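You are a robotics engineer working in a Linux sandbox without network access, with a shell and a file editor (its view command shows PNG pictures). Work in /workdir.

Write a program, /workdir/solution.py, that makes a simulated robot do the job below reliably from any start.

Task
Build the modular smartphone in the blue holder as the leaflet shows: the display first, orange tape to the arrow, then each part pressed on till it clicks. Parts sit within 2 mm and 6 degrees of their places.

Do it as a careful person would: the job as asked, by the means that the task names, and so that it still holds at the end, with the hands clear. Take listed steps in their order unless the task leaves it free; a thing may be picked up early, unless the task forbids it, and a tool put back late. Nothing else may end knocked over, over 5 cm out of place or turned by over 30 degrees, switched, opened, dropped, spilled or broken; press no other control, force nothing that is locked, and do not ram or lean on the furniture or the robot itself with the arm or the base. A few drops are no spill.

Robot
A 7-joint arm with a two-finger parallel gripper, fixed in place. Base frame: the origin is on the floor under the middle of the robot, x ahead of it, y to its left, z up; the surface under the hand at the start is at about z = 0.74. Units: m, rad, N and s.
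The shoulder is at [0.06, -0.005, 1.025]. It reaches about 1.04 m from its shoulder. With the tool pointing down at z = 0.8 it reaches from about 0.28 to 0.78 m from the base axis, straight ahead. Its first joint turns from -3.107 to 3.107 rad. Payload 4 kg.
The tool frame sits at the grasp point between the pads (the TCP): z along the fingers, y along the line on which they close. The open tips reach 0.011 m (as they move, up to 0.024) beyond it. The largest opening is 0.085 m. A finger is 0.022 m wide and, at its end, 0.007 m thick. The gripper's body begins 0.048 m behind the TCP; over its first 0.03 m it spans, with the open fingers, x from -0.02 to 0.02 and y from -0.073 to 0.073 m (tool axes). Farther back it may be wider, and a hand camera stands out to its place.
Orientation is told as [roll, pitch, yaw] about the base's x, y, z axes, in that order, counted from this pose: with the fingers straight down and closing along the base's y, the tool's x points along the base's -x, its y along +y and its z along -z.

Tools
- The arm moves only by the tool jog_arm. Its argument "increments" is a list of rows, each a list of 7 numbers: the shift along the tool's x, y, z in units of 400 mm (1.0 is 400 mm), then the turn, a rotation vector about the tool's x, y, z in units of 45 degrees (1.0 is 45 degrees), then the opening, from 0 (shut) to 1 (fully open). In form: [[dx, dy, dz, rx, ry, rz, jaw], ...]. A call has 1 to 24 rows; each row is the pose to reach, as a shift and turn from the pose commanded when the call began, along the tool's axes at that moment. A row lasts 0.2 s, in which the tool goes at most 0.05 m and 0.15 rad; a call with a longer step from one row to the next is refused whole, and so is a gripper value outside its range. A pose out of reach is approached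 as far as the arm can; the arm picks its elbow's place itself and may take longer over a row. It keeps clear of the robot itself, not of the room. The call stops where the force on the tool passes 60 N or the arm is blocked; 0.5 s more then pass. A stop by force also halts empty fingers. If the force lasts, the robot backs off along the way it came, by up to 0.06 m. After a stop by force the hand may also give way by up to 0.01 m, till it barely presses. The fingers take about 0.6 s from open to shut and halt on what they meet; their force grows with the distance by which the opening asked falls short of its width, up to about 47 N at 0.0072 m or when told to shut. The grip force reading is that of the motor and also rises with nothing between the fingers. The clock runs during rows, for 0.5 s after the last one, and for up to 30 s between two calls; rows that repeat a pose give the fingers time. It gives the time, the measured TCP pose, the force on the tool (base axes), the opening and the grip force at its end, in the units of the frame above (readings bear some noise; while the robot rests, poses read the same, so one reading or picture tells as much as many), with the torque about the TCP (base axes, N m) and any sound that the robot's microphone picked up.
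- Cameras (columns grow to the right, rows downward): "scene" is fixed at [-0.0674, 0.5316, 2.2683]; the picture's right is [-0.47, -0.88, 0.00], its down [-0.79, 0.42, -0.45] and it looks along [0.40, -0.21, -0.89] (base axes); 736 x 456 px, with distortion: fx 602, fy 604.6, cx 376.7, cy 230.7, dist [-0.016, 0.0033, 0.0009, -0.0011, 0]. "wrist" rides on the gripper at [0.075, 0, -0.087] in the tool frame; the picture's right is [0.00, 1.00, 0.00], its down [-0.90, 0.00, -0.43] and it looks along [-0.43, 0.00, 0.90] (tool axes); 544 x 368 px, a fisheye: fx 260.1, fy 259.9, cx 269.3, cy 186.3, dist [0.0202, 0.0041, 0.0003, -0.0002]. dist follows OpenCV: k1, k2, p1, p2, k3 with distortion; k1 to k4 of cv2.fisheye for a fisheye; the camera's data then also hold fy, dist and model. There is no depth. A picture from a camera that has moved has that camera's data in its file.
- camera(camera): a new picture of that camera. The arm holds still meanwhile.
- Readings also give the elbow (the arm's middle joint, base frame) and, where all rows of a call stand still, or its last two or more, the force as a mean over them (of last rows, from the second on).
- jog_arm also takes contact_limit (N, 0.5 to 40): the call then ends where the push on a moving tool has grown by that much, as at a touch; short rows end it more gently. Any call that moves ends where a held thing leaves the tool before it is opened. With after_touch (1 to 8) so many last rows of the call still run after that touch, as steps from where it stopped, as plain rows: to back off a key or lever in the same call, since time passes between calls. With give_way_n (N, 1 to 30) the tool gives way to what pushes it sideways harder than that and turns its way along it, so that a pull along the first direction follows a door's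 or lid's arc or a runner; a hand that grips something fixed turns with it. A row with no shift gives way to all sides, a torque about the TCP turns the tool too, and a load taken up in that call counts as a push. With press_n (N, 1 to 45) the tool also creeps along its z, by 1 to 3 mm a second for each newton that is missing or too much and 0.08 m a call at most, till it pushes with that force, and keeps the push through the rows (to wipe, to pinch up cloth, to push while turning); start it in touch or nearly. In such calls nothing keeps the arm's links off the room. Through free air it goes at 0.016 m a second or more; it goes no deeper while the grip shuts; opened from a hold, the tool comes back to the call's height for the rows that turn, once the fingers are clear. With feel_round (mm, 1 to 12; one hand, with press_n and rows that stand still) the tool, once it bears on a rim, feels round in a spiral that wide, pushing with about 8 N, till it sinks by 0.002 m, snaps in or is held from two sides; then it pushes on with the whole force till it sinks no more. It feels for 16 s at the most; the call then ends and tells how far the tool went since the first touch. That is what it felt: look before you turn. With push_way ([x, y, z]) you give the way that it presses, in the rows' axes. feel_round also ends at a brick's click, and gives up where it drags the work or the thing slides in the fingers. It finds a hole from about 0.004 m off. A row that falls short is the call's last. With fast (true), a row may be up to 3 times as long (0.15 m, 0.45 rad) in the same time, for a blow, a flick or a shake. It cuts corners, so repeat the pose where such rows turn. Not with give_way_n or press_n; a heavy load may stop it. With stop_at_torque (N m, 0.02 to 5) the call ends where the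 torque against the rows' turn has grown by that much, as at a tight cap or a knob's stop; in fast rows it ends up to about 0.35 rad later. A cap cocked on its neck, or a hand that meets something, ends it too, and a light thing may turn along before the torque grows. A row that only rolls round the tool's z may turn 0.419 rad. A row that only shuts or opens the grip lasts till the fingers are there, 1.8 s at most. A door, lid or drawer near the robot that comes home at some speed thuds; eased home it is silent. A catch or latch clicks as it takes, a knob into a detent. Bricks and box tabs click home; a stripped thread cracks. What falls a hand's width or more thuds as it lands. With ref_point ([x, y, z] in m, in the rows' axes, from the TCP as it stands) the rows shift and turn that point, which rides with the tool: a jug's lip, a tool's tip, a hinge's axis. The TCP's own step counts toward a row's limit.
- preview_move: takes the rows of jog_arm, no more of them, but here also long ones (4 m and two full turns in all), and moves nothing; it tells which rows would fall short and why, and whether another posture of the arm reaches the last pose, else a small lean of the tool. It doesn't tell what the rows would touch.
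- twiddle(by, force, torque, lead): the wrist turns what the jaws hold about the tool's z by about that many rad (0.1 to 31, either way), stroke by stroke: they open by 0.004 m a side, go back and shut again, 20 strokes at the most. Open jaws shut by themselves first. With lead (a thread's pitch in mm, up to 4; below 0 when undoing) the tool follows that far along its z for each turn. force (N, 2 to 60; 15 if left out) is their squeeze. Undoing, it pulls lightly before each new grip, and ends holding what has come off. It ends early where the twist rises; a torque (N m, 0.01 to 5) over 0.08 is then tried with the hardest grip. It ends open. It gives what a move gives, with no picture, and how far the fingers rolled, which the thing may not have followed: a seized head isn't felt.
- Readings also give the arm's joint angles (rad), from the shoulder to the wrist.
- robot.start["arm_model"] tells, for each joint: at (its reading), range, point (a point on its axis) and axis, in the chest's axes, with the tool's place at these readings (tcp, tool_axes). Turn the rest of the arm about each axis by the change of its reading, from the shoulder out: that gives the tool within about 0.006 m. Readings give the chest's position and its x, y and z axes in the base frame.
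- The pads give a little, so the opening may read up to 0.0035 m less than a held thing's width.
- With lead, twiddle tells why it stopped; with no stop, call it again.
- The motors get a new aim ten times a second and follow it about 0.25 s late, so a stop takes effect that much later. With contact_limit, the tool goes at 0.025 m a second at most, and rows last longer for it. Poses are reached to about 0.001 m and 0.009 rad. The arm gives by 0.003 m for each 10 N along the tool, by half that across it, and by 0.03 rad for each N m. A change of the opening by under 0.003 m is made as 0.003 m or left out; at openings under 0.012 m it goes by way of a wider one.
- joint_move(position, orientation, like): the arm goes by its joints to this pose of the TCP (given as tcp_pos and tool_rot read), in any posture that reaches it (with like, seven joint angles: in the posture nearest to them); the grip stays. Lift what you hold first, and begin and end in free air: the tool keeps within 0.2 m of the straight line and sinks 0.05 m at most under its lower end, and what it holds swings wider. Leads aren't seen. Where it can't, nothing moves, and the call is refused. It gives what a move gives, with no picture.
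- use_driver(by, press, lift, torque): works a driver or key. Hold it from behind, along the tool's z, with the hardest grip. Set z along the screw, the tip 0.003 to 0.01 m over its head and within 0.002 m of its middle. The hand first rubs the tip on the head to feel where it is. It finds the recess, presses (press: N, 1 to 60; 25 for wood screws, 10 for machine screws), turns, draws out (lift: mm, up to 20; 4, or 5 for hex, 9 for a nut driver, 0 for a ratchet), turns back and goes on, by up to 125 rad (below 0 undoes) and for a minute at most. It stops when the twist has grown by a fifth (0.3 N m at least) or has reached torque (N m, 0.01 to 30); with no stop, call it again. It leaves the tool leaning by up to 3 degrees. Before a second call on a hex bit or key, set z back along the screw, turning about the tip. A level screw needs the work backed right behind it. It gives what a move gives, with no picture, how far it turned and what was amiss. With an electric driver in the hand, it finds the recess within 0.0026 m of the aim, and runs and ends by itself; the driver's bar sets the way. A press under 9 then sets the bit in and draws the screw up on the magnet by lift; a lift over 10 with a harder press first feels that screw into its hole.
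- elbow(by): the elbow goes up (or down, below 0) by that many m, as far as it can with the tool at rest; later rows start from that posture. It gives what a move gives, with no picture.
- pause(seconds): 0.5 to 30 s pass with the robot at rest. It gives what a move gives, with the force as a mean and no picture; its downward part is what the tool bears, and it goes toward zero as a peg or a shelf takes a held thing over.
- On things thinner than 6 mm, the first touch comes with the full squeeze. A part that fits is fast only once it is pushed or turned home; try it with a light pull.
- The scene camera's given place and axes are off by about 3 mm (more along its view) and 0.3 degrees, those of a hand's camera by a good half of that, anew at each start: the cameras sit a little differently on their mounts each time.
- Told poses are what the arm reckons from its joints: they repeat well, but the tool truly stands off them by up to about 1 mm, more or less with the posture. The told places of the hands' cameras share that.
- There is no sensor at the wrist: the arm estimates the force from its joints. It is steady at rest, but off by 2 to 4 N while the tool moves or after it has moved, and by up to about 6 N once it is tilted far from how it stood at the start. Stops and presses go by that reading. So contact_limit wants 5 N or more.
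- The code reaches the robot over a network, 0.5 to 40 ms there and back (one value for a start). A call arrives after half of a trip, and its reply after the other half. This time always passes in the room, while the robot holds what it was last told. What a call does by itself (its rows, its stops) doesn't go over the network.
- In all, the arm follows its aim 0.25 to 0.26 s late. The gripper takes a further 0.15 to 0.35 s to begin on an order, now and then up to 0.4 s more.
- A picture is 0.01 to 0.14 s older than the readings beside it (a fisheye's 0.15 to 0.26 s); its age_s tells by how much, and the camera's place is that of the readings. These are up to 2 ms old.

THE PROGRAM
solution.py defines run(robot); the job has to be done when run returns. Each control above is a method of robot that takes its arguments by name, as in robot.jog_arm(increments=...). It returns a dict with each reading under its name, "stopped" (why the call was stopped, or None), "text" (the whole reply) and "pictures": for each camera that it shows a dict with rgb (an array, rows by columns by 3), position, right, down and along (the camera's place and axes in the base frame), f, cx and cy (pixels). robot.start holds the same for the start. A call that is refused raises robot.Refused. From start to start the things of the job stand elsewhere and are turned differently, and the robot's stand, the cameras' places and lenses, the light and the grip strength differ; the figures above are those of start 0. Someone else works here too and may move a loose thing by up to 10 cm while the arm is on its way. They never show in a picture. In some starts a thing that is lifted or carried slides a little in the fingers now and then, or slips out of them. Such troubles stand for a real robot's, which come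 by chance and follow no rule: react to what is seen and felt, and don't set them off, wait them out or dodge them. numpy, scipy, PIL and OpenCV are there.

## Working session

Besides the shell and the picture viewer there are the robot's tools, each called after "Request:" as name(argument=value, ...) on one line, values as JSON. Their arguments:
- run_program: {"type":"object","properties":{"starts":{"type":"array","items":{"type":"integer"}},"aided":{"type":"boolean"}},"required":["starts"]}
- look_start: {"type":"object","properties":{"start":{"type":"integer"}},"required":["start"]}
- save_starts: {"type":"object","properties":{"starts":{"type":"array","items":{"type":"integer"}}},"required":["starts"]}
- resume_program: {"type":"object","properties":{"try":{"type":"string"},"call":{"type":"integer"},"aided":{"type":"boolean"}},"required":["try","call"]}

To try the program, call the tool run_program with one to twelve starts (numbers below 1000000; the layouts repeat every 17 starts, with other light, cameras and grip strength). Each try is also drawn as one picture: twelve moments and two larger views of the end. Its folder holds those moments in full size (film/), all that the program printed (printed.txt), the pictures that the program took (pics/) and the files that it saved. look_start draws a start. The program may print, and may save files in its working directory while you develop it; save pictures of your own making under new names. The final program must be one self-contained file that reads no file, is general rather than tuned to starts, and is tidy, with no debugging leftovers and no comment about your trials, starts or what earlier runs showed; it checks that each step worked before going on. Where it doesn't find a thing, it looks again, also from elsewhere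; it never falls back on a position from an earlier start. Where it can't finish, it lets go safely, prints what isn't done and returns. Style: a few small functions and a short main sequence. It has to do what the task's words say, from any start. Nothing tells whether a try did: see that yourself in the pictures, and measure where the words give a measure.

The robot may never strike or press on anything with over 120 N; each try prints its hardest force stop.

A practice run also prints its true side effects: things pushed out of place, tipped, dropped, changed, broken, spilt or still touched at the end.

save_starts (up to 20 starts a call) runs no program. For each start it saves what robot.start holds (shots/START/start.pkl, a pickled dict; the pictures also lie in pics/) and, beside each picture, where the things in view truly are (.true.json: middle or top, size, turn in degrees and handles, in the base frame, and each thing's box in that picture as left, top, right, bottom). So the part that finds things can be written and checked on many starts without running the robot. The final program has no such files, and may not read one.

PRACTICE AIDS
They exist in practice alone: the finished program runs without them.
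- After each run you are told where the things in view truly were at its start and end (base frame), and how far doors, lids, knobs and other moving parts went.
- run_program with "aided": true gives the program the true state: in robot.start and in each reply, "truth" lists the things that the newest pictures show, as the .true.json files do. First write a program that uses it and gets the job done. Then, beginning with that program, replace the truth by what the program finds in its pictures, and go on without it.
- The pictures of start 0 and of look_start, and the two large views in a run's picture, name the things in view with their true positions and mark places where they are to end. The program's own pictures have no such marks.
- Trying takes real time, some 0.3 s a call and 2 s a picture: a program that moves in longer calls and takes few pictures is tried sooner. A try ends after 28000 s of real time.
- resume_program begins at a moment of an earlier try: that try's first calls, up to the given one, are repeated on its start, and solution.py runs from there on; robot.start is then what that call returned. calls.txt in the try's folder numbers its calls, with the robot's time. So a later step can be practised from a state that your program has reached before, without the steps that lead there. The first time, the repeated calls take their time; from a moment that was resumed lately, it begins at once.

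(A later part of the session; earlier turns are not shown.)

```bash
cd /workdir && cat src/b_pictures.py src/c_shapes.py
```

```text
# ---------------------------------------------------------------- pictures

# Each colour's RGB in plain light and under glare, when the mat is (144, 160, 143).
COLOURS = {
    'mat': ((144, 160, 143), (172, 190, 171)), 'table': ((175, 160, 127), (200, 184, 150)),
    'black': ((45, 44, 43), (90, 88, 85)), 'slate': ((70, 70, 73), (120, 122, 125)),
    'grey': ((190, 189, 186), (245, 243, 238)),
    'orange': ((215, 118, 55), (245, 172, 118)), 'copper': ((200, 118, 55), (235, 212, 140)),
    'gold': ((215, 180, 90), (235, 228, 185)), 'red': ((178, 68, 62), (205, 115, 108)),
    'blue': ((62, 98, 160), (110, 170, 220)), 'purple': ((105, 72, 140), (140, 112, 172)),
    'green': ((50, 95, 62), (108, 138, 116)), 'teal': ((45, 138, 132), (100, 190, 186)),
}
COLOUR_NAMES = [*COLOURS, 'dark', 'light', 'glass', 'ground']
GROUND = COLOUR_NAMES.index('ground')
MAT_HUE, TABLE_HUE = np.array([-0.105, -0.115]), np.array([0.09, -0.23])


def colour_table():
    """For each colour name, how well each RGB value (at 6 bits a channel) agrees with it."""
    def lab(rgb):
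        return cv2.cvtColor(np.float32(np.clip(rgb, 0, 255) / 255)[None], cv2.COLOR_RGB2Lab)[0] * [0.4, 1, 1]

    values = np.indices((64, 64, 64)).reshape(3, -1).T * 4 + 2
    gaps = []
    for plain, glaring in np.array(list(COLOURS.values())):
        looks = [np.linspace(0.5 * plain, plain, 8)] + [np.linspace(plain, glaring, 12) * k for k in (0.9, 1, 1.12)]
        gaps.append(cdist(lab(values), lab(np.vstack(looks)), 'sqeuclidean').min(1))
    table = np.exp((np.min(gaps, 0) - gaps) / 25 - np.array(gaps) / 1500)
    brightness = values @ [0.3, 0.6, 0.1]
    darkness = np.clip((135 - brightness) / 40, 0, 1)
    return np.float32([*table, darkness, np.clip((brightness - 80) / 40, 0, 1), table[2:5].max(0), table[:2].max(0)])


AGREEMENT = colour_table()


def hues(rgb):
    logs = np.log(cv2.blur(np.float32(rgb), (5, 5)) + 1)
    return logs[..., [0, 2]] - logs[..., [1]]


def white_balance(rgb):
    """The channel gains that give both the mats and the table their known hues."""
    seen, casts = cKDTree(hues(rgb)[::3, ::3].reshape(-1, 2)), grid(*[np.arange(-0.35, 0.35, 0.01)] * 2)
    counts = [seen.query_ball_point(hue + casts, 0.025, return_length=True) + 1 for hue in (MAT_HUE, TABLE_HUE)]
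    return np.exp(-np.insert(casts[np.prod(counts, 0).argmax()], 1, 0))


class Picture:
    """A picture of the hand camera, with the poses of camera and tool."""

    def __init__(self, data, mount, gains, opening):
        self.data = data
        self.told = Rot.from_matrix(np.array([data['right'], data['down'], data['along']]).T).as_matrix()
        axes = self.told @ CAMERA_AXES.T
        self.tool = Pose(data['position'] - axes @ CAMERA_AT, axes)
        self.set_mount(mount)
        rgb = data['rgb'] * gains
        rgb[data['rgb'].min(2) > 235] = 255
        ground = np.linalg.norm(hues(rgb)[:, :, None] - [MAT_HUE, TABLE_HUE], axis=-1).min(-1) < 0.04
        self.rgb = np.float32(rgb * 160 / np.median(rgb[ground, 1] if ground.any() else 160))
        levels = np.clip(cv2.resize(self.rgb, None, fx=2, fy=2), 0, 255).astype(np.int32) // 4
        self.codes = levels @ np.int32([4096, 64, 1])
        self.clear = self.clear_view(opening)
        self.holder = np.zeros_like(self.clear)

    def set_mount(self, mount):
        self.eye = self.data['position'] + self.told @ mount[:3]
        self.axes = self.told @ Rot.from_rotvec(mount[3:]).as_matrix()

    def project(self, points):
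        d, k = self.data, self.data['dist'].tolist()
        x, y, z = np.moveaxis((points - self.eye.astype(points.dtype)) @ self.axes.astype(points.dtype), -1, 0)
        r = np.hypot(x, y) + 1e-12
        t = np.arctan2(r, z)
        t2 = t * t
        s = t * (1 + t2 * (k[0] + t2 * (k[1] + t2 * (k[2] + t2 * k[3])))) / r
        return np.stack([d['cx'] + d['f'] * x * s, d['cy'] + d['fy'] * y * s], -1)

    def clear_view(self, opening):
        """Mask, at twice the picture's size, of what neither the gripper nor the lens rim hides."""
        mask = np.zeros(self.codes.shape, np.uint8)
        cv2.circle(mask, (int(2 * self.data['cx']), int(2 * self.data['cy'])), int(2.06 * self.data['f']), 1, -1)
        inner, tip = opening / 2 - 0.5 * MM, tip_reach(opening) + MM
        boxes = [grid([-0.03, 0.03], [-0.07, 0.07], [-0.06, -0.045])]
        for side in (-1, 1):
            finger = grid([-0.012, 0.012], [side * inner, side * (inner + 0.009)], [-0.02, tip])
            knuckle = grid([-0.02, 0.02], [side * inner, side * (inner + 0.035)], [-0.05, tip - 0.035])
            boxes += [finger, knuckle]
        mask[[0, -1]] = mask[:, [0, -1]] = 0
        return mask.astype(bool) & ~np.any([self.cover(self.tool.place(corners)) for corners in boxes], 0)

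    def cover(self, corners):
        """Mask of what a convex thing with these corners covers."""
        hull = cv2.convexHull(np.int32(2 * self.project(corners)))
        return cv2.fillConvexPoly(np.zeros(self.codes.shape, np.uint8), hull, 1).astype(bool)

    def cells(self, points):
        pixels = (2 * self.project(points) + 1).astype(np.int32)
        return pixels[..., 1].clip(0, len(self.codes) - 1), pixels[..., 0].clip(0, self.codes.shape[1] - 1)

    def shows(self, points, colours):
        """How well the picture agrees with these colours at these points, and which points are in clear view.
        The holder and all on it count as ground."""
        cells = self.cells(points)
        return np.maximum(AGREEMENT[colours, self.codes[cells]], (colours == GROUND) & self.holder[cells]), self.clear[cells]

    def clutter(self, points):
        """How uneven the picture is at these points: 0 on bare ground, 1 on edges."""
        slopes = [np.linalg.norm(self.edge_probe(points, step) - self.edge_probe(points, -step), axis=-1) for step in np.eye(2) * 2]
        return np.where(self.clear[self.cells(points)], np.clip(np.hypot(*slopes) / 30 - 0.3, 0, 1), 0.2).mean()

    def edge_probe(self, points, step):
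        return cv2.remap(self.rgb, np.float32(self.project(points) + step)[None], None, cv2.INTER_LINEAR)[0]

    def edges(self, points, tangents, reach):
        """The strongest near edge within reach (pixels) of each point: its pixel, its normal, and whether there is one."""
        pixels = self.project(points)
        along = self.project(points + tangents * 1e-4) - pixels
        along /= np.linalg.norm(along, axis=1, keepdims=True) + 1e-12
        across = along[:, ::-1] * [1, -1]
        steps = np.arange(-reach - 1, reach + 1.01, 0.25)
        lines = pixels[:, None] + steps[:, None] * across[:, None]
        profile = np.mean([cv2.remap(self.rgb, np.float32(lines + side * along[:, None]), None, cv2.INTER_CUBIC)
                           for side in (-0.7, 0, 0.7)], 0)
        slope = np.linalg.norm(profile[:, 6:] - profile[:, :-6], axis=2)
        peaks = (slope[:, 1:-1] >= slope[:, :-2]) & (slope[:, 1:-1] >= slope[:, 2:])
        best = (slope[:, 1:-1] * peaks * np.exp(-(steps[4:-4] / reach) ** 2)).argmax(1) + 1
        before, peak, after = (slope[np.arange(len(best)), best + k] for k in (-1, 0, 1))
        shift = steps[best + 3] + 0.25 * np.clip(0.5 * (before - after) / np.minimum(before - 2 * peak + after, -1e-6), -1, 1)
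        found = (peak >= np.maximum(before, after)) & (peak > 10) & self.clear[self.cells(points)]
        return pixels + across * shift[:, None], across, found


# ---------------------------------------------------------------- shapes, and finding them in pictures

Layer = namedtuple('Layer', 'colour length width radius u v bottom top', defaults=(0, 0, None, None))
UPRIGHT = [np.eye(3)]
LYING = np.array([2 * MM, 2 * MM, 2 * MM, 0, 0, 0.1])
LEANING = np.array([2 * MM, 2 * MM, 2 * MM, 0.15, 0.15, 0.1])


def disc(colour, across, u=0, v=0, **heights):
    return Layer(colour, across, across, across / 2, u, v, **heights)


def outside(layer, points):
    """Signed distance from a layer's outline."""
    excess = np.abs(points[:, :2] - [layer.u, layer.v]) - [layer.length / 2, layer.width / 2] + layer.radius
    return np.linalg.norm(np.maximum(excess, 0), axis=1) + np.minimum(excess.max(1), 0) - layer.radius


def outline(layer, count):
    """Points evenly spread round a layer, with their outward normals."""
    angles = (np.arange(201) + 0.5) * np.pi / 100
    circle = np.c_[np.cos(angles), np.sin(angles)]
    core = np.array([layer.length, layer.width]) / 2 - layer.radius
    dense = np.sign(circle) * core + layer.radius * circle
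    way = np.r_[0, np.cumsum(np.linalg.norm(np.diff(dense, axis=0), axis=1))]
    points = np.array([np.interp((np.arange(count) + 0.5) / count * way[-1], way, c) for c in dense.T]).T
    normals = points - points.clip(-core, core)
    normals /= np.linalg.norm(normals, axis=1, keepdims=True)
    return np.c_[points + [layer.u, layer.v], np.zeros(count)], np.c_[normals, np.zeros(count)]


class Shape:
    """A body and the layers on its top (in mm), as sample points round its middle (in m).

    A sample is a row: a point, the normal of a face that must be in view, the normal of one that must not,
    then a tangent (edges) or the number of its layer (spots).
    """

    def __init__(self, height, body, *layers):
        self.size = np.array([body.length, body.width, height]) * MM
        self.round = body.radius * 2 == body.length
        self.middle = UP * height / 2
        self.pitch = np.clip(self.size[:2].min() / 6, 2 * MM, 6 * MM)
        body = body._replace(bottom=body.bottom or 0, top=body.top or height)
        self.layers = [body] + [layer._replace(top=layer.top or body.top) for layer in layers]
        self.colours = np.array([COLOUR_NAMES.index(layer.colour) for layer in self.layers])
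        self.edges = np.vstack([self.rim(layer) for layer in self.layers] + [self.corners(body)])
        self.spots, self.shares = self.faces()
        self.around = self.surround(body)

    def rows(self, points, *columns):
        return np.hstack([(points - self.middle) * MM] + [np.broadcast_to(c, (len(points), np.shape(c)[-1])) for c in columns])

    def rim(self, layer):
        """The edges round a layer's top and, if it is thick, round its underside."""
        points, normals = outline(layer, int(np.clip((layer.length + layer.width) * 0.8, 12, 72)))
        tangents, top = np.cross(UP, normals), points + UP * layer.top
        rows = [self.rows(top, UP, -UP, tangents)]
        if layer.bottom is not None:
            bottom = points + UP * layer.bottom
            rows += [self.rows(top, normals, UP, tangents),
                     self.rows(bottom, normals, -UP, tangents), self.rows(bottom, -UP, UP, tangents)]
        return np.vstack(rows)

    def corners(self, body):
        """The upright edges of a box, or those of a cylinder's silhouette."""
        step = np.pi / (16 if self.round else 4)
        angles, heights = grid(np.arange(step, 2 * np.pi, 2 * step), np.linspace(body.bottom, body.top, 7)[1::2]).T
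        before, own, after = (about('z', angles + turn)[:, :, 0] for turn in (-step, 0, step))
        core = np.array([body.length / 2 - body.radius, body.width / 2 - body.radius, 0])
        points = np.sign(own) * core + own * body.radius + np.outer(heights, UP)
        return np.vstack([self.rows(points, before, after if self.round else -before, UP), self.rows(points, after, before, UP)])

    def surround(self, body):
        """Points just outside the body's silhouette."""
        points, normals = outline(body, 32)
        rows = []
        for height, face in ((body.top, UP), (body.bottom, -UP)):
            beyond = points + UP * height + 1.8 * (normals + face)
            rows += [self.rows(beyond, face, normals, [0]), self.rows(beyond, normals, face, [0])]
        return np.vstack(rows)

    def faces(self):
        """Spots on the layers, the underside and the sides, and the share of the top that each layer takes."""
        body = self.layers[0]
        points = grid(np.linspace(-0.5, 0.5, 61) * body.length, np.linspace(-0.5, 0.5, 47) * body.width, [0])
        points = np.random.default_rng(0).permutation(points)
        gaps = np.array([outside(layer, points) for layer in self.layers])
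        rows, shares = [], []
        for number, layer in enumerate(self.layers):
            margin = np.minimum(-gaps[number], gaps[number + 1:].min(0, initial=99))
            shares.append(np.mean(margin > 0))
            own = points[margin > min(margin.max() * 0.5, 1.5)][:12 if number else 30]
            rows.append(self.rows(own + UP * layer.top, UP, -UP, [number]))
        sides, normals = outline(body, 40)
        rows += [self.rows(points[gaps[0] < -1.5][:30] + UP * body.bottom, -UP, UP, [0]),
                 self.rows(sides + UP * (body.bottom + body.top) / 2, normals, -normals, [0])]
        return np.vstack(rows), np.array(shares)

    @property
    def rests(self):
        """The ways in which it can lie on level ground: upright, upside down and, unless it is large, on a side."""
        sides = [about('x', np.pi / 2), about('y', np.pi / 2), about('x', -np.pi / 2), about('y', -np.pi / 2)]
        return [np.eye(3), about('x', np.pi)] + sides[:1 if self.round else 4 * (self.size[:2].min() < 0.02)]

    def half_height(self, axes):
        return np.abs(axes[2]) @ self.size / 2


def in_view(samples, eyes):
    """Which samples count from these eye points (in the shape's own axes)."""
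    def facing(normals):
        return eyes @ normals.T > (samples[:, :3] * normals).sum(1)

    return facing(samples[:, 3:6]) & ~facing(samples[:, 6:9])


def likeness(shape, pictures, centres, axes):
    """From 0 to 1 for each pose (all with the same side up): its layers show their colours, with bare ground around."""
    spots = shape.spots[shape.spots[:, 3:6] @ axes[0, 2] > 0.6]
    layers = spots[:, 9].astype(int)
    numbers = np.unique(layers)
    scores = 0
    for picture in pictures:
        def shown(samples, colours):
            agree, clear = picture.shows(np.float32(samples[:, :3] @ axes.transpose(0, 2, 1) + centres[:, None]), colours)
            return agree * clear + 0.4 * ~clear

        agree = shown(spots, shape.colours[layers])
        agree = np.array([agree[:, layers == number].mean(1) for number in numbers])
        body, ground = shown(shape.around, np.array([shape.colours[0], GROUND])[:, None, None])
        due = in_view(shape.around, np.einsum('ni,nij->nj', picture.eye - centres, axes))
        around = ((0.5 * (1 - body) + 0.5 * ground) * due).sum(1) / due.sum(1)
        scores += np.average(agree, 0, shape.shares[numbers]) * (0.35 + 0.65 * agree.mean(0)) * around
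    return scores / len(pictures)


def search(shape, pictures, places, rests):
    """The likeliest poses of a shape that rests in one of these ways at one of these places, with their marks, best first."""
    pitch = shape.pitch
    seeds = []
    for rest in rests:
        centres = places + UP * shape.half_height(rest)
        probes = centres[:, None] + grid([-1, 0, 1], [-1, 0, 1], [0]) * pitch
        colours = np.unique(shape.colours[shape.colours < len(COLOURS)])[:, None, None]
        shown = [(agree.max(0) * clear).mean(1) for agree, clear in (picture.shows(probes, colours) for picture in pictures)]
        centres = centres[np.mean(shown, 0) > 0.3]
        yaws = [0] if shape.round and abs(rest[2, 2]) > 0.9 else np.arange(0, 2 * np.pi, 2 * pitch / shape.size.max())
        for turn in about('z', yaws) @ rest if len(centres) else []:
            scores = likeness(shape, pictures, centres, np.broadcast_to(turn, (len(centres), 3, 3)))
            seeds += [(scores[k], Pose(centres[k], turn)) for k in np.argsort(-scores)[:20] if scores[k] > 0.1]
    kept = []
    for _, pose in sorted(seeds, key=lambda seed: -seed[0]):
        rivals = [other for other in kept if apart(other.centre, pose.centre) < 3.5 * pitch]
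        if len(kept) < 6 + 4 * len(rests) and len(rivals) < 2 + 2 * len(rests) \
                and all(np.trace(other.axes.T @ pose.axes) < 2 for other in rivals):
            kept.append(pose)
    return ranked(shape, [climb(shape, pictures, pose) for pose in kept], pictures, LYING)


def ranked(shape, poses, pictures, freedom):
    """Fit and grade each of these poses; gives marks and poses, best first."""
    poses = [fit(shape, pose, pictures, freedom) for pose in poses]
    return sorted(((grade(shape, pose, pictures), pose) for pose in poses), key=lambda found: -found[0])


def polish(shape, pose, pictures, freedom):
    """Fit again from poses close by, and from its quarter turns, while that betters the mark; gives mark and pose."""
    mark = 0
    sizes = np.r_[[1.3 * MM] * 3, [3 * MM / shape.size.max()] * 3]
    for _ in range(4):
        steps = [sign * step for step in np.diag(sizes)[freedom > 0] for sign in (1, -1)]
        poses = [Pose(pose.centre, pose.axes @ turn) for turn in about('z', np.arange(4) * np.pi / 2)]
        poses += [pose.moved(step[:3], step[3:]) for step in steps]
        before, (mark, pose) = mark, ranked(shape, poses, pictures, freedom)[0]
        if mark < before + 0.01:
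            break
    return mark, pose


def climb(shape, pictures, pose):
    """Shift a pose, also along the first picture's line of sight, and turn it on the level till it is likeliest."""
    ray = (pose.centre - pictures[0].eye) / (pose.centre - pictures[0].eye)[2]
    scan = grid([0], [0], sorted(np.arange(-14, 24, 2) * MM, key=abs), [0])
    nudges = grid([0, -1, 1], [0, -1, 1], [0], [0, -1, 1]) * shape.pitch
    for steps in [nudges * 0.5, scan, nudges * 0.4, nudges * 0.25, scan, nudges * 0.2, nudges * 0.1, nudges * 0.05]:
        centres = pose.centre + steps[:, :3] * [1, 1, 0] + steps[:, 2:3] * ray
        axes = about('z', steps[:, 3] * 2 / shape.size.max()) @ pose.axes
        above = centres[:, 2] - shape.half_height(pose.axes) > TABLE - 3 * MM
        best = (likeness(shape, pictures, centres, axes) * above - np.abs(steps[:, 2])).argmax()
        pose = Pose(centres[best], axes[best])
    return pose


def grade(shape, pose, pictures):
    """How well a pose explains the pictures' colours and edges, from 0 to 1."""
    due = sum(in_view(shape.edges, (picture.eye - pose.centre) @ pose.axes).sum() for picture in pictures)
    on_edge = np.exp(-edge_misfit(shape, pose, pictures, 1.5)(pose) ** 2).sum() / due
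    return likeness(shape, pictures, pose.centre[None], pose.axes[None])[0] ** 0.7 * on_edge


def edge_misfit(shape, pose, pictures, reach):
    """Find the shape's edges near a pose; gives a function that tells how far they are from any pose's (pixels)."""
    matches = []
    for picture in pictures:
        edges = shape.edges[in_view(shape.edges, (picture.eye - pose.centre) @ pose.axes)]
        pixels, across, found = picture.edges(pose.place(edges[:, :3]), edges[:, 9:] @ pose.axes.T, reach)
        matches.append((picture, edges[found, :3], pixels[found], across[found]))
    return lambda other: np.concatenate([((picture.project(other.place(points)) - pixels) * across).sum(1)
                                         for picture, points, pixels, across in matches])


def fit(shape, pose, pictures, freedom):
    """Fit a pose to the edges in the pictures; freedom is how far it may shift and turn, along and about x, y, z."""
    start, change = pose, np.zeros(6)

    def changed(x):
        return start.moved(*(x * freedom).reshape(2, 3))

    for reach in (3, 2, 1.5, 1.5):
        misfit = edge_misfit(shape, changed(change), pictures, reach)
        errors = misfit(changed(change))
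        slopes = np.array([misfit(changed(change + step)) - errors for step in np.eye(6) * 0.01]).T / 0.01
        step = np.zeros(6)
        for _ in range(6):
            weighted = slopes.T / (1 + ((errors + slopes @ step) / 0.4) ** 2)
            step = -np.linalg.solve(weighted @ slopes + 0.1 * np.eye(6), weighted @ errors + 0.1 * change)
        change += step
    return changed(change)
```

```bash
cd /workdir && cat src/f_holder.py src/g_bench.py dev/wrap.py dev/P.py mk.sh
```

```text
# ---------------------------------------------------------------- finding the holder

TRAVEL = 0.812
CALIBRATION_VIEWS = [(180, 0, (0, 0.11, 0.1)), (180, 0, (0, -0.11, 0.1)), (90, 0.1, (-0.08, 0, 0.1)), (90, 0, (0, 0, 0.08)),
                     (180, 0.5, (0, 0, 0.07)), (270, 0.45, (0, 0, 0.07)), (270, 0, (-0.1, 0, 0.1)), (270, 0, (0, 0, 0.08)),
                     (180, 0, (0, 0, 0.07))]


def viewpoint(p, yaw, pitch):
    """A tool pose at p, pitched otherwise and drawn in as far as the reach demands."""
    for extra, pull in grid([*np.arange(0, 0.55, 0.05), -0.1, -0.2, -0.3], np.arange(0, 0.3, 0.01)):
        tool = Pose(p - pull * at_height(p - SHOULDER, 0), tool_axes([0, pitch + extra, yaw]))
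        if not strain(tool):
            return tool
    return Pose(p, tool_axes([0, 0, yaw]))


def area(centre, reach, pitch):
    span = np.arange(-reach, reach + 1e-9, pitch)
    places = grid(span, span, [0]) + centre
    return places[apart(places, centre) < reach]


def find_holder(hand):
    """Look for the blue holder from above, and from other places till it is seen."""
    hand.note(hand.robot.joint_move(position=[0.52, 0.12, 1.06], orientation=[0, 0.2, np.pi], like=[0.2, 0.3, 0, 1.2, 0, 1.3, 0]))
    for x, y in [(0.55, 0.0), (0.55, 0.3), (0.45, -0.25), (0.4, 0.15), (0.4, 0.45)]:
        hand.go(viewpoint(np.array([x, y, 1.05]), np.pi, 0.35))
        picture = hand.look()
        found = search(HOLDER, [picture], area(at_height(picture.eye, TABLE), 0.4, HOLDER.pitch), UPRIGHT)
        if found and found[0][0] > 0.4:
            return found[0][1]
    raise Unfinished('the blue holder was not found')


def calibrate(hand, holder):
    """View the holder from all round and touch its pad; fits the camera's mount and gives the pose of the pad's top."""
    pictures = []
    for yaw, pitch, offset in CALIBRATION_VIEWS:
        hand.go(viewpoint(holder.centre + offset, np.radians(yaw), pitch))
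        pictures.append(hand.look())
    holder = fit_mount(hand, holder, pictures, None)
    hand.set_opening(0)
    touch = Pose(holder.centre + UP * (8 * MM + tip_reach(0)), tool_axes([0, 0, np.pi]))
    hand.go(touch.moved(UP * 6 * MM), step=0.012)
    hand.settle(touch.moved(UP * 5 * MM))
    error = hand.press(touch, 7, deepest=5 * MM)
    hand.rise(TRAVEL)
    if abs(error) > 4.5 * MM:
        raise Unfinished("the holder's pad was not felt where it was seen")
    holder = fit_mount(hand, holder, pictures, holder.centre[2] + error)
    return towards_arrow(holder, pictures).moved(UP * 8 * MM)


def fit_mount(hand, holder, pictures, height):
    """Fit the holder's pose and the camera's mount together; height is that of the holder's middle, if known."""
    def misfits(x):
        for picture in pictures:
            picture.set_mount(x[4:])
        known = 0 if height is None else (holder.centre[2] + x[2] - height) / (0.02 * MM)
        return np.r_[misfit(holder.moved(x[:3], UP * x[3])), known, x[4:] / scale[4:] * 0.3]

    scale = np.array([MM, MM, MM, 0.005] + [MM] * 3 + [0.005] * 3)
    for reach in (9, 6, 4, 3, 2, 1.5, 1.5):
        misfit = edge_misfit(HOLDER, holder, pictures, reach)
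        start = np.r_[0, 0, 0 if height is None else height - holder.centre[2], 0, hand.mount]
        x = least_squares(misfits, start, x_scale=scale, loss='cauchy', f_scale=reach / 4).x
        misfits(x)
        holder, hand.mount = holder.moved(x[:3], UP * x[3]), x[4:]
    if grade(HOLDER, holder, pictures) < 0.25:
        raise Unfinished('the blue holder could not be measured')
    return holder


def towards_arrow(holder, pictures):
    """The holder's pose, with its long axis pointing to the end that bears the orange arrow."""
    ends = [holder, holder.moved(STILL, UP * np.pi)]
    orange = [np.mean([np.prod(picture.shows(end.place(ARROW), COLOUR_NAMES.index('orange')), 0) for picture in pictures])
              for end in ends]
    if abs(orange[0] - orange[1]) < 0.15:
        raise Unfinished("the holder's arrow was not seen")
    return ends[np.argmax(orange)]


# ---------------------------------------------------------------- finding the parts

SURE, LIKELY, POSSIBLE = 0.7, 0.5, 0.4
HOLDER_HULL = grid(np.linspace(-0.085, 0.085, 9), np.linspace(-0.048, 0.048, 5), [-0.016, 0])


class Bench:
    """The holder's pad, the parts fitted so far, and pictures of the bench in which to look for the others."""

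    def __init__(self, hand):
        self.hand, self.fitted, self.close = hand, 0, []
        self.pad = calibrate(hand, find_holder(hand))
        self.survey(0)

    def seat(self, part):
        return self.pad.carrying(Pose(np.array(part.seat) * MM + UP * part.shape.size[2] / 2, np.eye(3)))

    def on_holder(self, points, margin):
        u, v, _ = np.abs((points - self.pad.centre) @ self.pad.axes).T
        return (u < 0.085 + margin) & (v < 0.048 + margin)

    def risk(self, tool, opening):
        """0 if the arm reaches a pose with the hand clear of the leaflet and over the things on the bench, else more."""
        hull = tool.place(hand_hull(opening))
        x, _, z = (hull - self.pad.centre).T
        low = np.where(self.on_holder(hull, 0.025), 0.028, 0.003)[4:] - z[4:]
        return strain(tool) + 30 * max(0, *(x - 0.125 - 0.45 * z)) + 200 * max(0, *low)

    def look_from(self, tool):
        self.hand.rise(TRAVEL)
        self.hand.opening = OPEN
        self.hand.go(tool)
        picture = self.hand.look()
        picture.holder = picture.cover(self.pad.place(HOLDER_HULL))
        return picture

    def survey(self, shift):
        """Take pictures of the whole bench, from places shifted by so much."""
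        sideways = np.array([0.3, 0.15, 0, -0.15, -0.3]) + shift
        stations = [(-0.2, y, 0.3) for y in sideways] + [(-0.03, y, 0.4) for y in sideways[::-1]]
        self.emptied = []
        self.pictures = [self.look_from(viewpoint(at_height(self.pad.centre + [x - abs(shift) / 2, y, 0], 0.87), np.pi, pitch))
                         for x, y, pitch in stations]

    def close_views(self, p, span):
        """Three pictures of a thing of this span at p: from the middle, and from both sides, where it glares less."""
        side = np.copysign([0, 0.085, 0], self.hand.pose.centre[1] - p[1])
        pictures = []
        for aside in (side, -side, STILL):
            views = [(0.3 * pitch + 4 * back, Pose(at_height(p + aside - [np.sin(pitch) * 0.05 + back, 0, 0], TRAVEL + span / 7),
                                                   tool_axes([0, pitch, np.pi])))
                     for pitch, back in grid(np.arange(0, 0.8, 0.05), np.arange(0, 0.2, 0.02))]
            pictures.insert(0, self.look_from(min(views, key=lambda view: view[0] + self.risk(view[1], OPEN))[1]))
        return pictures

    def guesses(self, part, pictures, rests, holder_too):
        """Where these pictures seem to show a part, best first."""
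        found = []
        for picture in pictures:
            places = area(at_height(picture.eye, MAT + 3 * MM), 0.22, part.shape.pitch)
            x, y, _ = (places - self.pad.centre).T
            places = places[(x > -0.25) & (x < 0.15) & (np.abs(y) < 0.45) & (holder_too | ~self.on_holder(places, 0))]
            found += search(part.shape, [picture], places, rests)
        seen = [] if holder_too else list(self.emptied)
        for mark, pose in sorted(found, key=lambda entry: -entry[0]):
            if mark > 0.3 and all(apart(pose.centre, place) > 0.015 for place in seen):
                seen.append(pose.centre)
                yield pose.centre

    def inspect(self, part, p, reach):
        """Look closely for a part within reach of p; gives its mark, 0 if it is another part, and its pose."""
        shape = part.shape
        self.close = self.close_views(p, shape.size.max())
        places = area(p - UP * shape.size[2] / 2, reach + shape.size.max() / 4, shape.pitch)
        found = [entry for entry in search(shape, self.close, places, shape.rests) if not self.is_fitted(entry[1])]
        best = [next((entry for entry in found if (entry[1].tilt < 0.1) == upright), None) for upright in (True, False)]
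        best = [polish(shape, entry[1], self.close, LYING) for entry in best if entry]
        if not best:
            return 0, None
        mark, pose = max(best, key=lambda entry: entry[0] * (1.2 if entry[1].tilt < 0.1 else 1))
        if mark < SURE:
            mark, pose = max((mark + 0.05, pose), polish(shape, pose, self.close, LEANING), key=lambda entry: entry[0])
        if self.is_fitted(pose) or (mark < SURE or pose.tilt > 0.1) and self.rival_mark(part, pose) > mark:
            return 0, None
        return mark, pose

    def is_fitted(self, pose):
        """Whether this is where one of the small parts has been fitted."""
        return any(np.linalg.norm(pose.centre - self.seat(part).centre) < 3 * MM for part in PARTS[2:self.fitted])

    def rival_mark(self, part, pose):
        """The best mark that another loose part, standing upright, gets at this place in the close views."""
        marks = [0]
        for shape in {other.shape for other in PARTS[self.fitted:]} - {part.shape}:
            places = area(at_height(pose.centre, STAND), shape.size.max() / 2, shape.pitch)
            marks += [mark for mark, rival in search(shape, self.close, places, UPRIGHT)[:1]
                      if (np.abs(pose.within(rival).centre) < shape.size / 2 + [0, 0, 4 * MM]).all()]
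        return max(marks)

    def leads(self, part, near):
        """Ever wider searches for a part, each as the places at which to look closely and how far round them."""
        if near is None:
            yield self.guesses(part, self.pictures, UPRIGHT, False), 0.02
            yield self.guesses(part, self.pictures, part.shape.rests, False), 0.02
        else:
            yield [near], 0.04
            yield self.guesses(part, self.close, part.shape.rests, True), 0.02
        for shift in (0.04, -0.04, 0):
            self.survey(shift)
            yield self.guesses(part, self.pictures, part.shape.rests, True), 0.02

    def locate(self, part, near):
        """The pose of a part, measured in close views; near is about where it was let go, if it has been handled."""
        for places, reach in self.leads(part, near):
            best, pose = POSSIBLE, None
            for p in islice(places, 5):
                mark, seen = self.inspect(part, p, reach)
                if mark > LIKELY and apart(seen.centre, p) < 0.025:
                    return seen
                if mark > best:
                    best, pose = mark, seen
            if pose:
                mark, pose = self.inspect(part, pose.centre, 0.01)
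                if mark > POSSIBLE:
                    return pose
        raise Unfinished(f'the {part.name} was not found')

    def free_place(self):
        """The barest place on the table in front of the holder."""
        places = at_height(self.pad.centre, TABLE) + grid([-0.11, -0.14], [0, -0.04, 0.04], [0])
        picture = min(self.pictures, key=lambda picture: apart(picture.eye, places[0]))
        return min(places, key=lambda p: round(picture.clutter(area(p, 0.04, 2 * MM)), 2))




# ================================================================ development tracing
import pickle, time, traceback, functools
np.set_printoptions(suppress=True, precision=1, linewidth=220)
NAMES=['display module','core frame','vibration motor','charging port module','speaker module','module bracket','logic board','sim holder','radio shield','processor shield','earpiece module','zoom camera','wide camera','slim battery','charging coil','teal back shell','camera bezel','lens ring','lens ring']
LOG=[]; OUT=[]; STACK=[]; ST={'truth':[], 'part':None, 'n':0}
def say(*a): OUT.append(' '.join(str(x) for x in a))
class Proxy:
    def __init__(s, r): s.r=r; s.start=r.start; s.Refused=r.Refused
    def __getattr__(s, name):
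        def call(**kw):
            rep=getattr(s.r,name)(**kw); ST['n']+=1
            e={k:v for k,v in rep.items() if k not in('pictures','text')}
            e.update(call=name,kw=kw,stack=tuple(STACK),part=ST['part'],n=ST['n'])
            if name=='camera':
                c=rep['pictures'][kw['camera']]; e['cam']=dict(c,rgb=cv2.imencode('.png',c['rgb'])[1]); ST['truth']=rep.get('truth') or []
                h=ST.get('hand')
                if h: e.update(mount=h.mount.copy(),gains=h.gains,width=h.reply['gripper_width'])
            if rep.get('stopped') or rep.get('heard'): say('     #%d'%ST['n'],'/'.join(STACK[-3:]),'t=%.0f'%rep['time_s'],rep.get('stopped') or '',rep.get('heard') or '',np.array(rep['tcp_pos'])*1e3,rep['wrist_force'])
            LOG.append(e); return rep
        return call
def fp(p): return '%s y%.1f t%.0f'%(p.centre*1e3,np.degrees(p.yaw),np.degrees(p.tilt))
def vs_truth(part,p):
    name=NAMES[[q.name for q in PARTS].index(part.name)]
    T=[t for t in ST['truth'] if t['name']==name]
    if not T or p is None: return ''
    t=min(T,key=lambda t:apart(np.array(t['centre']),p.centre))
    return 'err %s y%.1f (tilt %s)'%((p.centre-t['centre'])*1e3,np.degrees(wrap(p.yaw-np.radians(t['yaw']),np.pi if part.turnable else 2*np.pi)),t['tilt'])
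def trace(owner,name,show=None):
    get=(lambda:owner[name]) if isinstance(owner,dict) else (lambda:getattr(owner,name))
    try: f=get()
    except (KeyError,AttributeError): return
    @functools.wraps(f)
    def g(*a,**k):
        STACK.append(name); n0=ST['n']
        if name=='install': ST['part']=a[1].name; say('==',a[1].name,'#%d'%ST['n'],'t=%.0f'%a[0].hand.reply['time_s'])
        try: r=f(*a,**k)
        finally: STACK.pop()
        if show:
            try: say('  '+' '*len(STACK)+name,show(r,n0,*a,**k))
            except Exception as e: say('trace error',name,repr(e))
        return r
    if isinstance(owner,dict): owner[name]=g
    else: setattr(owner,name,g)
def show_press(r,n0,h,goal,force,**k):
    L=[e for e in LOG if e['n']>n0 and 'tcp_pos' in e]; off=np.mean(h.offsets,0)
    return 'F%s -> %s | '%(force,r if not isinstance(r,float) else round(r*1e3,1))+' '.join('%s%d'%((np.array(e['tcp_pos'])+off-goal.centre)*1e3,e['wrist_force'][2]) for e in L[-6:]).replace('[ ','[').replace('  ',' ')
G=globals()
def ang(t): return '%s@%s'%((t.centre*1e3).round(0).astype(int).tolist(),np.degrees(tool_angles(t))[1:].round(0).astype(int).tolist())
trace(G,'calibrate',lambda r,n0,h,ho:'%s mount %s %s'%(fp(r),h.mount[:3]*1e3,np.degrees(h.mount[3:]).round(2).tolist()))
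trace(Bench,'inspect',lambda r,n0,b,part,p,*a,**k:'#%d at %s -> %.2f '%(n0,(p*1e3).round(0),r[0])+(fp(r[1])+' '+vs_truth(part,r[1]) if r[1] else ''))
trace(Bench,'rival_mark',lambda r,n0,*a:'%.2f'%r)
trace(Bench,'survey',lambda r,n0,b,*a,**k:'')
trace(G,'plan',lambda r,n0,*a:'%s -> %s w%.0f %s'%(ang(r.take),ang(r.put),r.width*1e3,'' if r.seats else 'ASIDE'))
trace(G,'take',lambda r,n0,h,part,pose,way:'%s e %s w %.1f F %.0f'%(r,(h.pose.centre-way.take.centre)*1e3,h.reply['gripper_width']*1e3,h.reply['grasp_force']))
trace(G,'carry',lambda r,n0,b,*a,**k:'%s w %.1f F %.0f'%(r,b.hand.reply['gripper_width']*1e3,b.hand.reply['grasp_force']))
trace(Hand,'press',show_press)
for _n in('install','release','press_home','put_in','find_holder'): trace(G,_n)
_init=Hand.__init__
def _i(s,r): _init(s,r); ST['hand']=s
Hand.__init__=_i
#EXTRA
_run=run
def run(robot):
    t0=time.time(); c0=time.process_time()
    try: _run(Proxy(robot))
    except Exception: say(traceback.format_exc()); print('EXC',traceback.format_exc()[-300:])
    finally:
        open('trace.txt','w').write('\n'.join(OUT)+'\n'); pickle.dump(LOG,open('log.pkl','wb'))
        print('calls',ST['n'],'clicks',ST['hand'].clicks,'last',ST['part'],'real %.0f cpu %.0f'%(time.time()-t0,time.process_time()-c0))
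import glob,pickle,time,sys
sys.path.insert(0,'/workdir/dev')
for f in sorted(glob.glob('/workdir/src/[a-z]_*.py')): exec(compile(open(f).read(),f,'exec'))
np.set_printoptions(suppress=True,precision=2,linewidth=220)
NAMES=['display module','core frame','vibration motor','charging port module','speaker module','module bracket','logic board','sim holder','radio shield','processor shield','earpiece module','zoom camera','wide camera','slim battery','charging coil','teal back shell','camera bezel','lens ring','lens ring']
def save(name, im): cv2.imwrite('/workdir/view/' + name, np.ascontiguousarray(np.clip(im,0,255).astype(np.uint8)[..., ::-1]))
def sheet(ims,n,name='a.png'):
    ims=list(ims)
    while len(ims)%n: ims.append(ims[0]*0)
    save(name,np.vstack([np.hstack(ims[i:i+n]) for i in range(0,len(ims),n)]))
def overlay(pic,shape,pose,size=240,label=''):
    e=shape.edges[in_view(shape.edges,(pic.eye-pose.centre)@pose.axes)]
    q=pic.project(pose.place(e[:,:3])); c=(q.max(0)+q.min(0))/2; k=size/((q.max(0)-q.min(0)).max()*1.15+10)
    M=np.array([[k,0,size/2-k*c[0]],[0,k,size/2-k*c[1]]])
    im=np.clip(cv2.warpAffine(pic.rgb,M,(size,size),flags=cv2.INTER_CUBIC),0,255).astype(np.uint8)
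    for p in q@M[:,:2].T+M[:,2]: cv2.circle(im,tuple(np.int32(p*8)),10,(255,0,255),-1,cv2.LINE_AA,3)
    cv2.putText(im,label,(2,12),0,0.42,(255,255,0),1,cv2.LINE_AA)
    return im
def load(run):
    run=glob.glob('/workdir/runs/'+run+'*')[0] if '/' not in run else run
    L=pickle.load(open(run+'/log.pkl','rb'))
    g=white_balance(cv2.imdecode([e for e in L if 'cam' in e][0]['cam']['rgb'],1)) if 'find_holder' in [e for e in L if 'cam' in e][0]['stack'] else [e['gains'] for e in L if e.get('gains') is not None][-1]
    for e in L:
        if 'cam' in e: e['gains']=g
    return L
def pic(e,mount=None):
    c=dict(e['cam'],rgb=cv2.imdecode(e['cam']['rgb'],1))
    return Picture(c,e['mount'] if mount is None else mount,e['gains'],e['width'])
def cams(L,fn=None,part=None):
    return [e for e in L if 'cam' in e and (fn is None or (e['stack'] and e['stack'][-1]==fn)) and (part is None or e['part']==part)]
class FakeHand: pass

def ortho(pics,c,xr=(-0.3,0.24),yr=(-0.48,0.48),res=0.001,z=0.748):
    xs=np.arange(xr[1],xr[0],-res); ys=np.arange(yr[1],yr[0],-res)
    X,Y=np.meshgrid(xs,ys,indexing='ij'); P=np.stack([X+c[0],Y+c[1],0*X+z],-1)
    best=np.full(X.shape,9.); out=np.zeros(X.shape+(3,),np.float32)
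    for p in pics:
        q=np.float32(p.project(P)); ok=p.clear[p.cells(P)]; d=np.linalg.norm(P-p.eye,axis=-1); d[~ok]=9
        m=d<best; out[m]=cv2.remap(p.rgb,q,None,cv2.INTER_CUBIC)[m]; best[m]=d[m]
    return out
def holder_of(run):
    import re
    l=[l for l in open(glob.glob('/workdir/runs/'+run+'*')[0]+'/trace.txt') if 'fit_mount' in l][-1]
    v=[float(x) for x in re.findall(r'-?[\d.]+',l)[:4]]
    return Pose(np.array(v[:3])*1e-3+UP*0.008,about('z',np.radians(v[3])))
#!/bin/bash
cd /workdir
if [ "$1" = final ]; then cat src/[a-z]_*.py > solution.py; else cat src/[a-z]_*.py dev/wrap.py $1 > solution.py; fi
python3 -c "import ast;ast.parse(open('solution.py').read())"; wc -l solution.py
```

```bash
cd /workdir && for s in 23; do echo "#### $s"; grep -v "^ *press \|take True\|carry True" runs/019_start$s/trace.txt | cut -c1-220 | sed -n '/== logic/,$p'; done
```

```text
#### 23
== logic board #534 t=631
   inspect #534 at [531. 382. 755.] -> 0.71 [531.3 381.4 754.3] y-91.2 t0 err [-0.7 -0.6  1.3] y-0.2 (tilt 0)
   plan [531, 381, 773]@[0, 269] -> [684, 202, 781]@[0, 270] w52 
     #550 install/carry t=654 stopped in row 3: the held thing left the tool; the commanded pose is now the measured one  [532.3 381.7 794.5] [1.9, -1.8, -1.7]
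   carry False w 51.2 F 0
    rival_mark 0.00
   inspect #552 at [532. 381. 752.] -> 0.64 [519.9 385.9 754. ] y-85.9 t0 err [-0.1 -1.1  1. ] y0.1 (tilt 0)
   plan [520, 386, 772]@[0, 274] -> [684, 202, 781]@[0, 270] w52 
     #575 install/carry t=685 stopped in row 6: the held thing left the tool; the commanded pose is now the measured one  [583.4 315.4 794. ] [0.8, -1.1, -1.2]
   carry False w 47.9 F 0
    rival_mark 0.00
   inspect #577 at [583. 315. 752.] -> 0.62 [568.8 331.8 745.6] y-85.9 t8 err [-1.2 -0.2  0.6] y0.1 (tilt 9)
   plan [569, 332, 761]@[0, 274] -> [684, 202, 779]@[0, 270] w52 
     #632 put_in/press_home/press t=749  snap [685.3 201.5 787.5] [2.2, -1.7, 22.5]
== SIM holder #634 t=751
   inspect #634 at [595.  62. 761.] -> 0.70 [597.1  61.  754.9] y-88.8 t0 err [-0.9 -1.   0.9] y0.2 (tilt 0)
   plan [597, 61, 779]@[0, 181] -> [667, 215, 790]@[0, 180] w12 
   take False e [0.2 0.2 1.7] w 0.0 F 34
    rival_mark 0.33
   inspect #655 at [597.  61. 755.] -> 0.74 [596.7  67.1 749.7] y-80.0 t121 err [-1.3 -0.9 -1.3] y9.0 (tilt 43)
   plan [597, 62, 768]@[0, 95] -> [570, 232, 763]@[57, 251] w14 ASIDE
    rival_mark 0.20
   inspect #691 at [574. 244. 749.] -> 0.75 [575.4 243.5 746.6] y68.5 t90 err [-0.6 -0.5  0.6] y88.5 (tilt 90)
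   plan [573, 237, 766]@[0, 69] -> [570, 233, 763]@[57, 251] w14 ASIDE
```

```bash
cd /workdir && for s in 29; do echo "#### $s"; cat runs/019_start$s/trace.txt | cut -c1-240 | sed -n '/== back shell/,$p'; done
```

```text
#### 29
== back shell #1012 t=1198
   inspect #1012 at [747. 448. 755.] -> 0.74 [747.  447.8 754.4] y-87.3 t0 err [ 1.   0.8 -0.6] y-0.3 (tilt 0)
   plan [748, 418, 772]@[55, 273] -> [686, 165, 784]@[55, 270] w60 
   take True e [0.3 0.1 0.2] w 60.0 F 45
   carry True w 60.0 F 45
    press F5 -> 0.6 | [-0.4 0.4 4. ]1 [0.2 -0.1 1.5]0 [0. -0.  0.7]2 [0.1 -0.1 0.6]5 [0.1 -0.2 0.6]8 [0. -0.4 0.7]1
     #1044 install/put_in/press t=1240  snap [685.3 164.7 782.9] [-2.4, 1.3, 28.4]
    press F42 -> -1.4 | [0. -0.3 0.5]13 [-0.1 -0.5 0.3]17 [0.1 -0.7 0.4]21 [0.1 -0.7 -0.7]24 [0. -0.3 -1.4]28 [0.1 -0.2 -1.5]3
== camera bezel #1047 t=1244
   inspect #1047 at [710. -30. 755.] -> 0.77 [707.7 -31.  754.5] y-101.3 t0 err [0.7 0.  0.5] y-0.3 (tilt 0)
   plan [708, -31, 776]@[0, 169] -> [695, 140, 795]@[0, 180] w17 
   take True e [-0.3  0.4  0.1] w 16.8 F 22
   carry True w 16.8 F 22
    press F5 -> 0.9 | [-0.5 0.5 3.9]3 [-0.1 -0.1 2.7]3 [0.2 -0.2 1. ]4 [0.3 -0.2 0.9]6 [0.2 -0.2 0.9]8 [-0.1 -0.1 1. ]3
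     press F6 -> 1.7 | [0.3 -0.6 4.5]1 [-0.2 0.3 2.5]1 [0.2 0.2 1.9]3 [0.3 0.1 1.8]6 [0.3 0.2 1.7]8 [0.2 0.3 2. ]1
     #1102 put_in/press_home/press t=1314  snap [694.8 139.8 798.5] [-1.1, -0.2, 30.6]
     press F48 -> 0.1 | [0.7 0.4 1.1]17 [0.7 0.4 1.1]21 [0.6 0.5 1.1]25 [0.6 0.6 1. ]27 [0.5 0.2 0.1]30 [0.6 0.4 0.6]3
== first lens ring #1104 t=1316
    rival_mark 0.00
   inspect #1104 at [676. -44. 749.] -> 0.65 [674.  -44.6 748. ] y115.5 t0 err [1.  0.4 1. ] y72.5 (tilt 0)
   plan [674, -45, 772]@[0, 210] -> [703, 140, 800]@[0, 180] w14 
   take True e [0.4 0.1 0. ] w 13.5 F 44
   carry True w 13.5 F 45
     #1141 install/put_in/press t=1356 stopped in row 2: the held thing left the tool; the commanded pose is now the measured one  [702.3 140.2 803.9] [-1.0, -0.2, 3.5]
    press F5 -> 4.1 | [-0.1 0.1 5.5]1 [-0.3 0.6 4.1]3
    press F12 -> 2.7 | [-0.  1.  3.6]6 [-0.  0.6 3.6]9 [0.1 0.3 3.4]12 [-0.  0.2 3.3]14 [0.1 -1.3 2.7]18 [0.2 0.2 3.7]4
    rival_mark 0.00
   inspect #1149 at [703. 140. 776.] -> 0.53 [705.6 138.8 773.2] y147.4 t90 err [ 1.6  7.8 -2.8] y-50.6 (tilt 16)
   plan [701, 132, 791]@[0, 57] -> [572, 185, 763]@[57, 246] w14 ASIDE
     #1165 install/take t=1384 stopped in row 14: the force on the tool changed by as much as was asked; the commanded pose now lies on the row's line, as far along as the tool got  [700.3 131.3 799. ] [-0.9, -0.3, 2.0]
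   take True e [-0.2 -0.5  7.7] w 13.5 F 42
   carry True w 13.5 F 42
   press F4 -> -0.0 | [0.5 -0.3 4.7]1 [-0.2 0.7 3.4]1 [-0.2 -0.8 2.1]0 [-0.2 0.5 1.2]0 [-0.3 0.6 -0. ]1 [-0.3 0.6 0.1]1
    rival_mark 0.00
   inspect #1182 at [576. 195. 746.] -> 0.56 [576.6 207.1 742.8] y103.0 t0 err [1.6 0.1 0.8] y74.0 (tilt 0)
   plan [577, 207, 766]@[0, 240] -> [703, 140, 800]@[0, 180] w14 
   take True e [0.9 0.3 0.3] w 13.5 F 45
   carry True w 13.2 F 35
    press F5 -> 1.5 | [0. -0.2 6.1]1 [0. -0.1 3.5]1 [-0.1 -0.1 2.7]1 [0.2 -0.  1.5]3 [0.3 -0.  1.5]6 [0.1 -0.  1.6]2
    press F42 -> 1.1 | [-0.1 -0.  1.2]32 [-0.1 -0.  1.2]35 [-0.1 -0.  1.1]39 [-0.2 -0.  1.1]42 [-0.1 -0.  1.1]45 [0.4 0.5 1.5]3
     press F6 -> 0.9 | [0.3 -0.1 2.7]1 [0.1 -0.  1.3]2 [0.3 -0.  1. ]4 [0.4 -0.  0.9]7 [0.2 -0.  0.9]9 [-0.1 0.4 1.2]2
     #1254 put_in/press_home/press t=1488 stopped in row 2: the arm was blocked; the commanded pose is now the measured one  [702.2 140.1 803.2] [-2.2, -1.2, 4.0]
     press F48 -> 0.9 | [-0.1 0.2 0.3]34 [-0.1 0.3 0.2]38 [-0.1 0.3 0.2]42 [0. 0.2 0.1]44 [-0.1 0.2 0.1]47 [-0.1 0.5 0.9]4
    rival_mark 0.00
   inspect #1255 at [703. 140. 776.] -> 0.60 [702.9 140.4 777.8] y-177.1 t0 err [0.9 0.4 0.8] y32.9 (tilt 0)
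    press F6 -> 0.7 | [-0.7 -0.2 5.1]2 [-0.4 -0.3 2.7]2 [0.3 0.2 1. ]2 [0.2 -0.2 0.7]5 [0.1 -0.3 0.7]8 [-0.1 -0.3 1.6]3
    press F48 -> 0.2 | [-0.1 -0.2 0.3]38 [0.1 -0.2 0.3]42 [0. -0.2 0.2]46 [-0.1 -0.2 0.2]48 [-0.1 -0.2 0.2]53 [1.5 0. 0.9]3
   plan [703, 140, 802]@[0, 180] -> [703, 140, 800]@[0, 180] w14 
   take True e [-0.2  0.3  0.4] w 13.2 F 35
   carry True w 13.2 F 36
    press F5 -> 1.5 | [-0.  0.1 5.6]2 [-0.3 0.1 4.6]2 [-0.1 0.  2.2]2 [0.3 -0.1 1.6]4 [0.3 -0.1 1.5]7 [0.2 0. 1.6]3
    press F42 -> 0.7 | [0.1 -0.2 1.1]35 [-0. -0.2 1.1]37 [-0.2 -0.3 0.9]41 [-0.2 -0.2 0.8]44 [-0.1 -0.3 0.7]47 [0.3 -0.4 1.1]2
```

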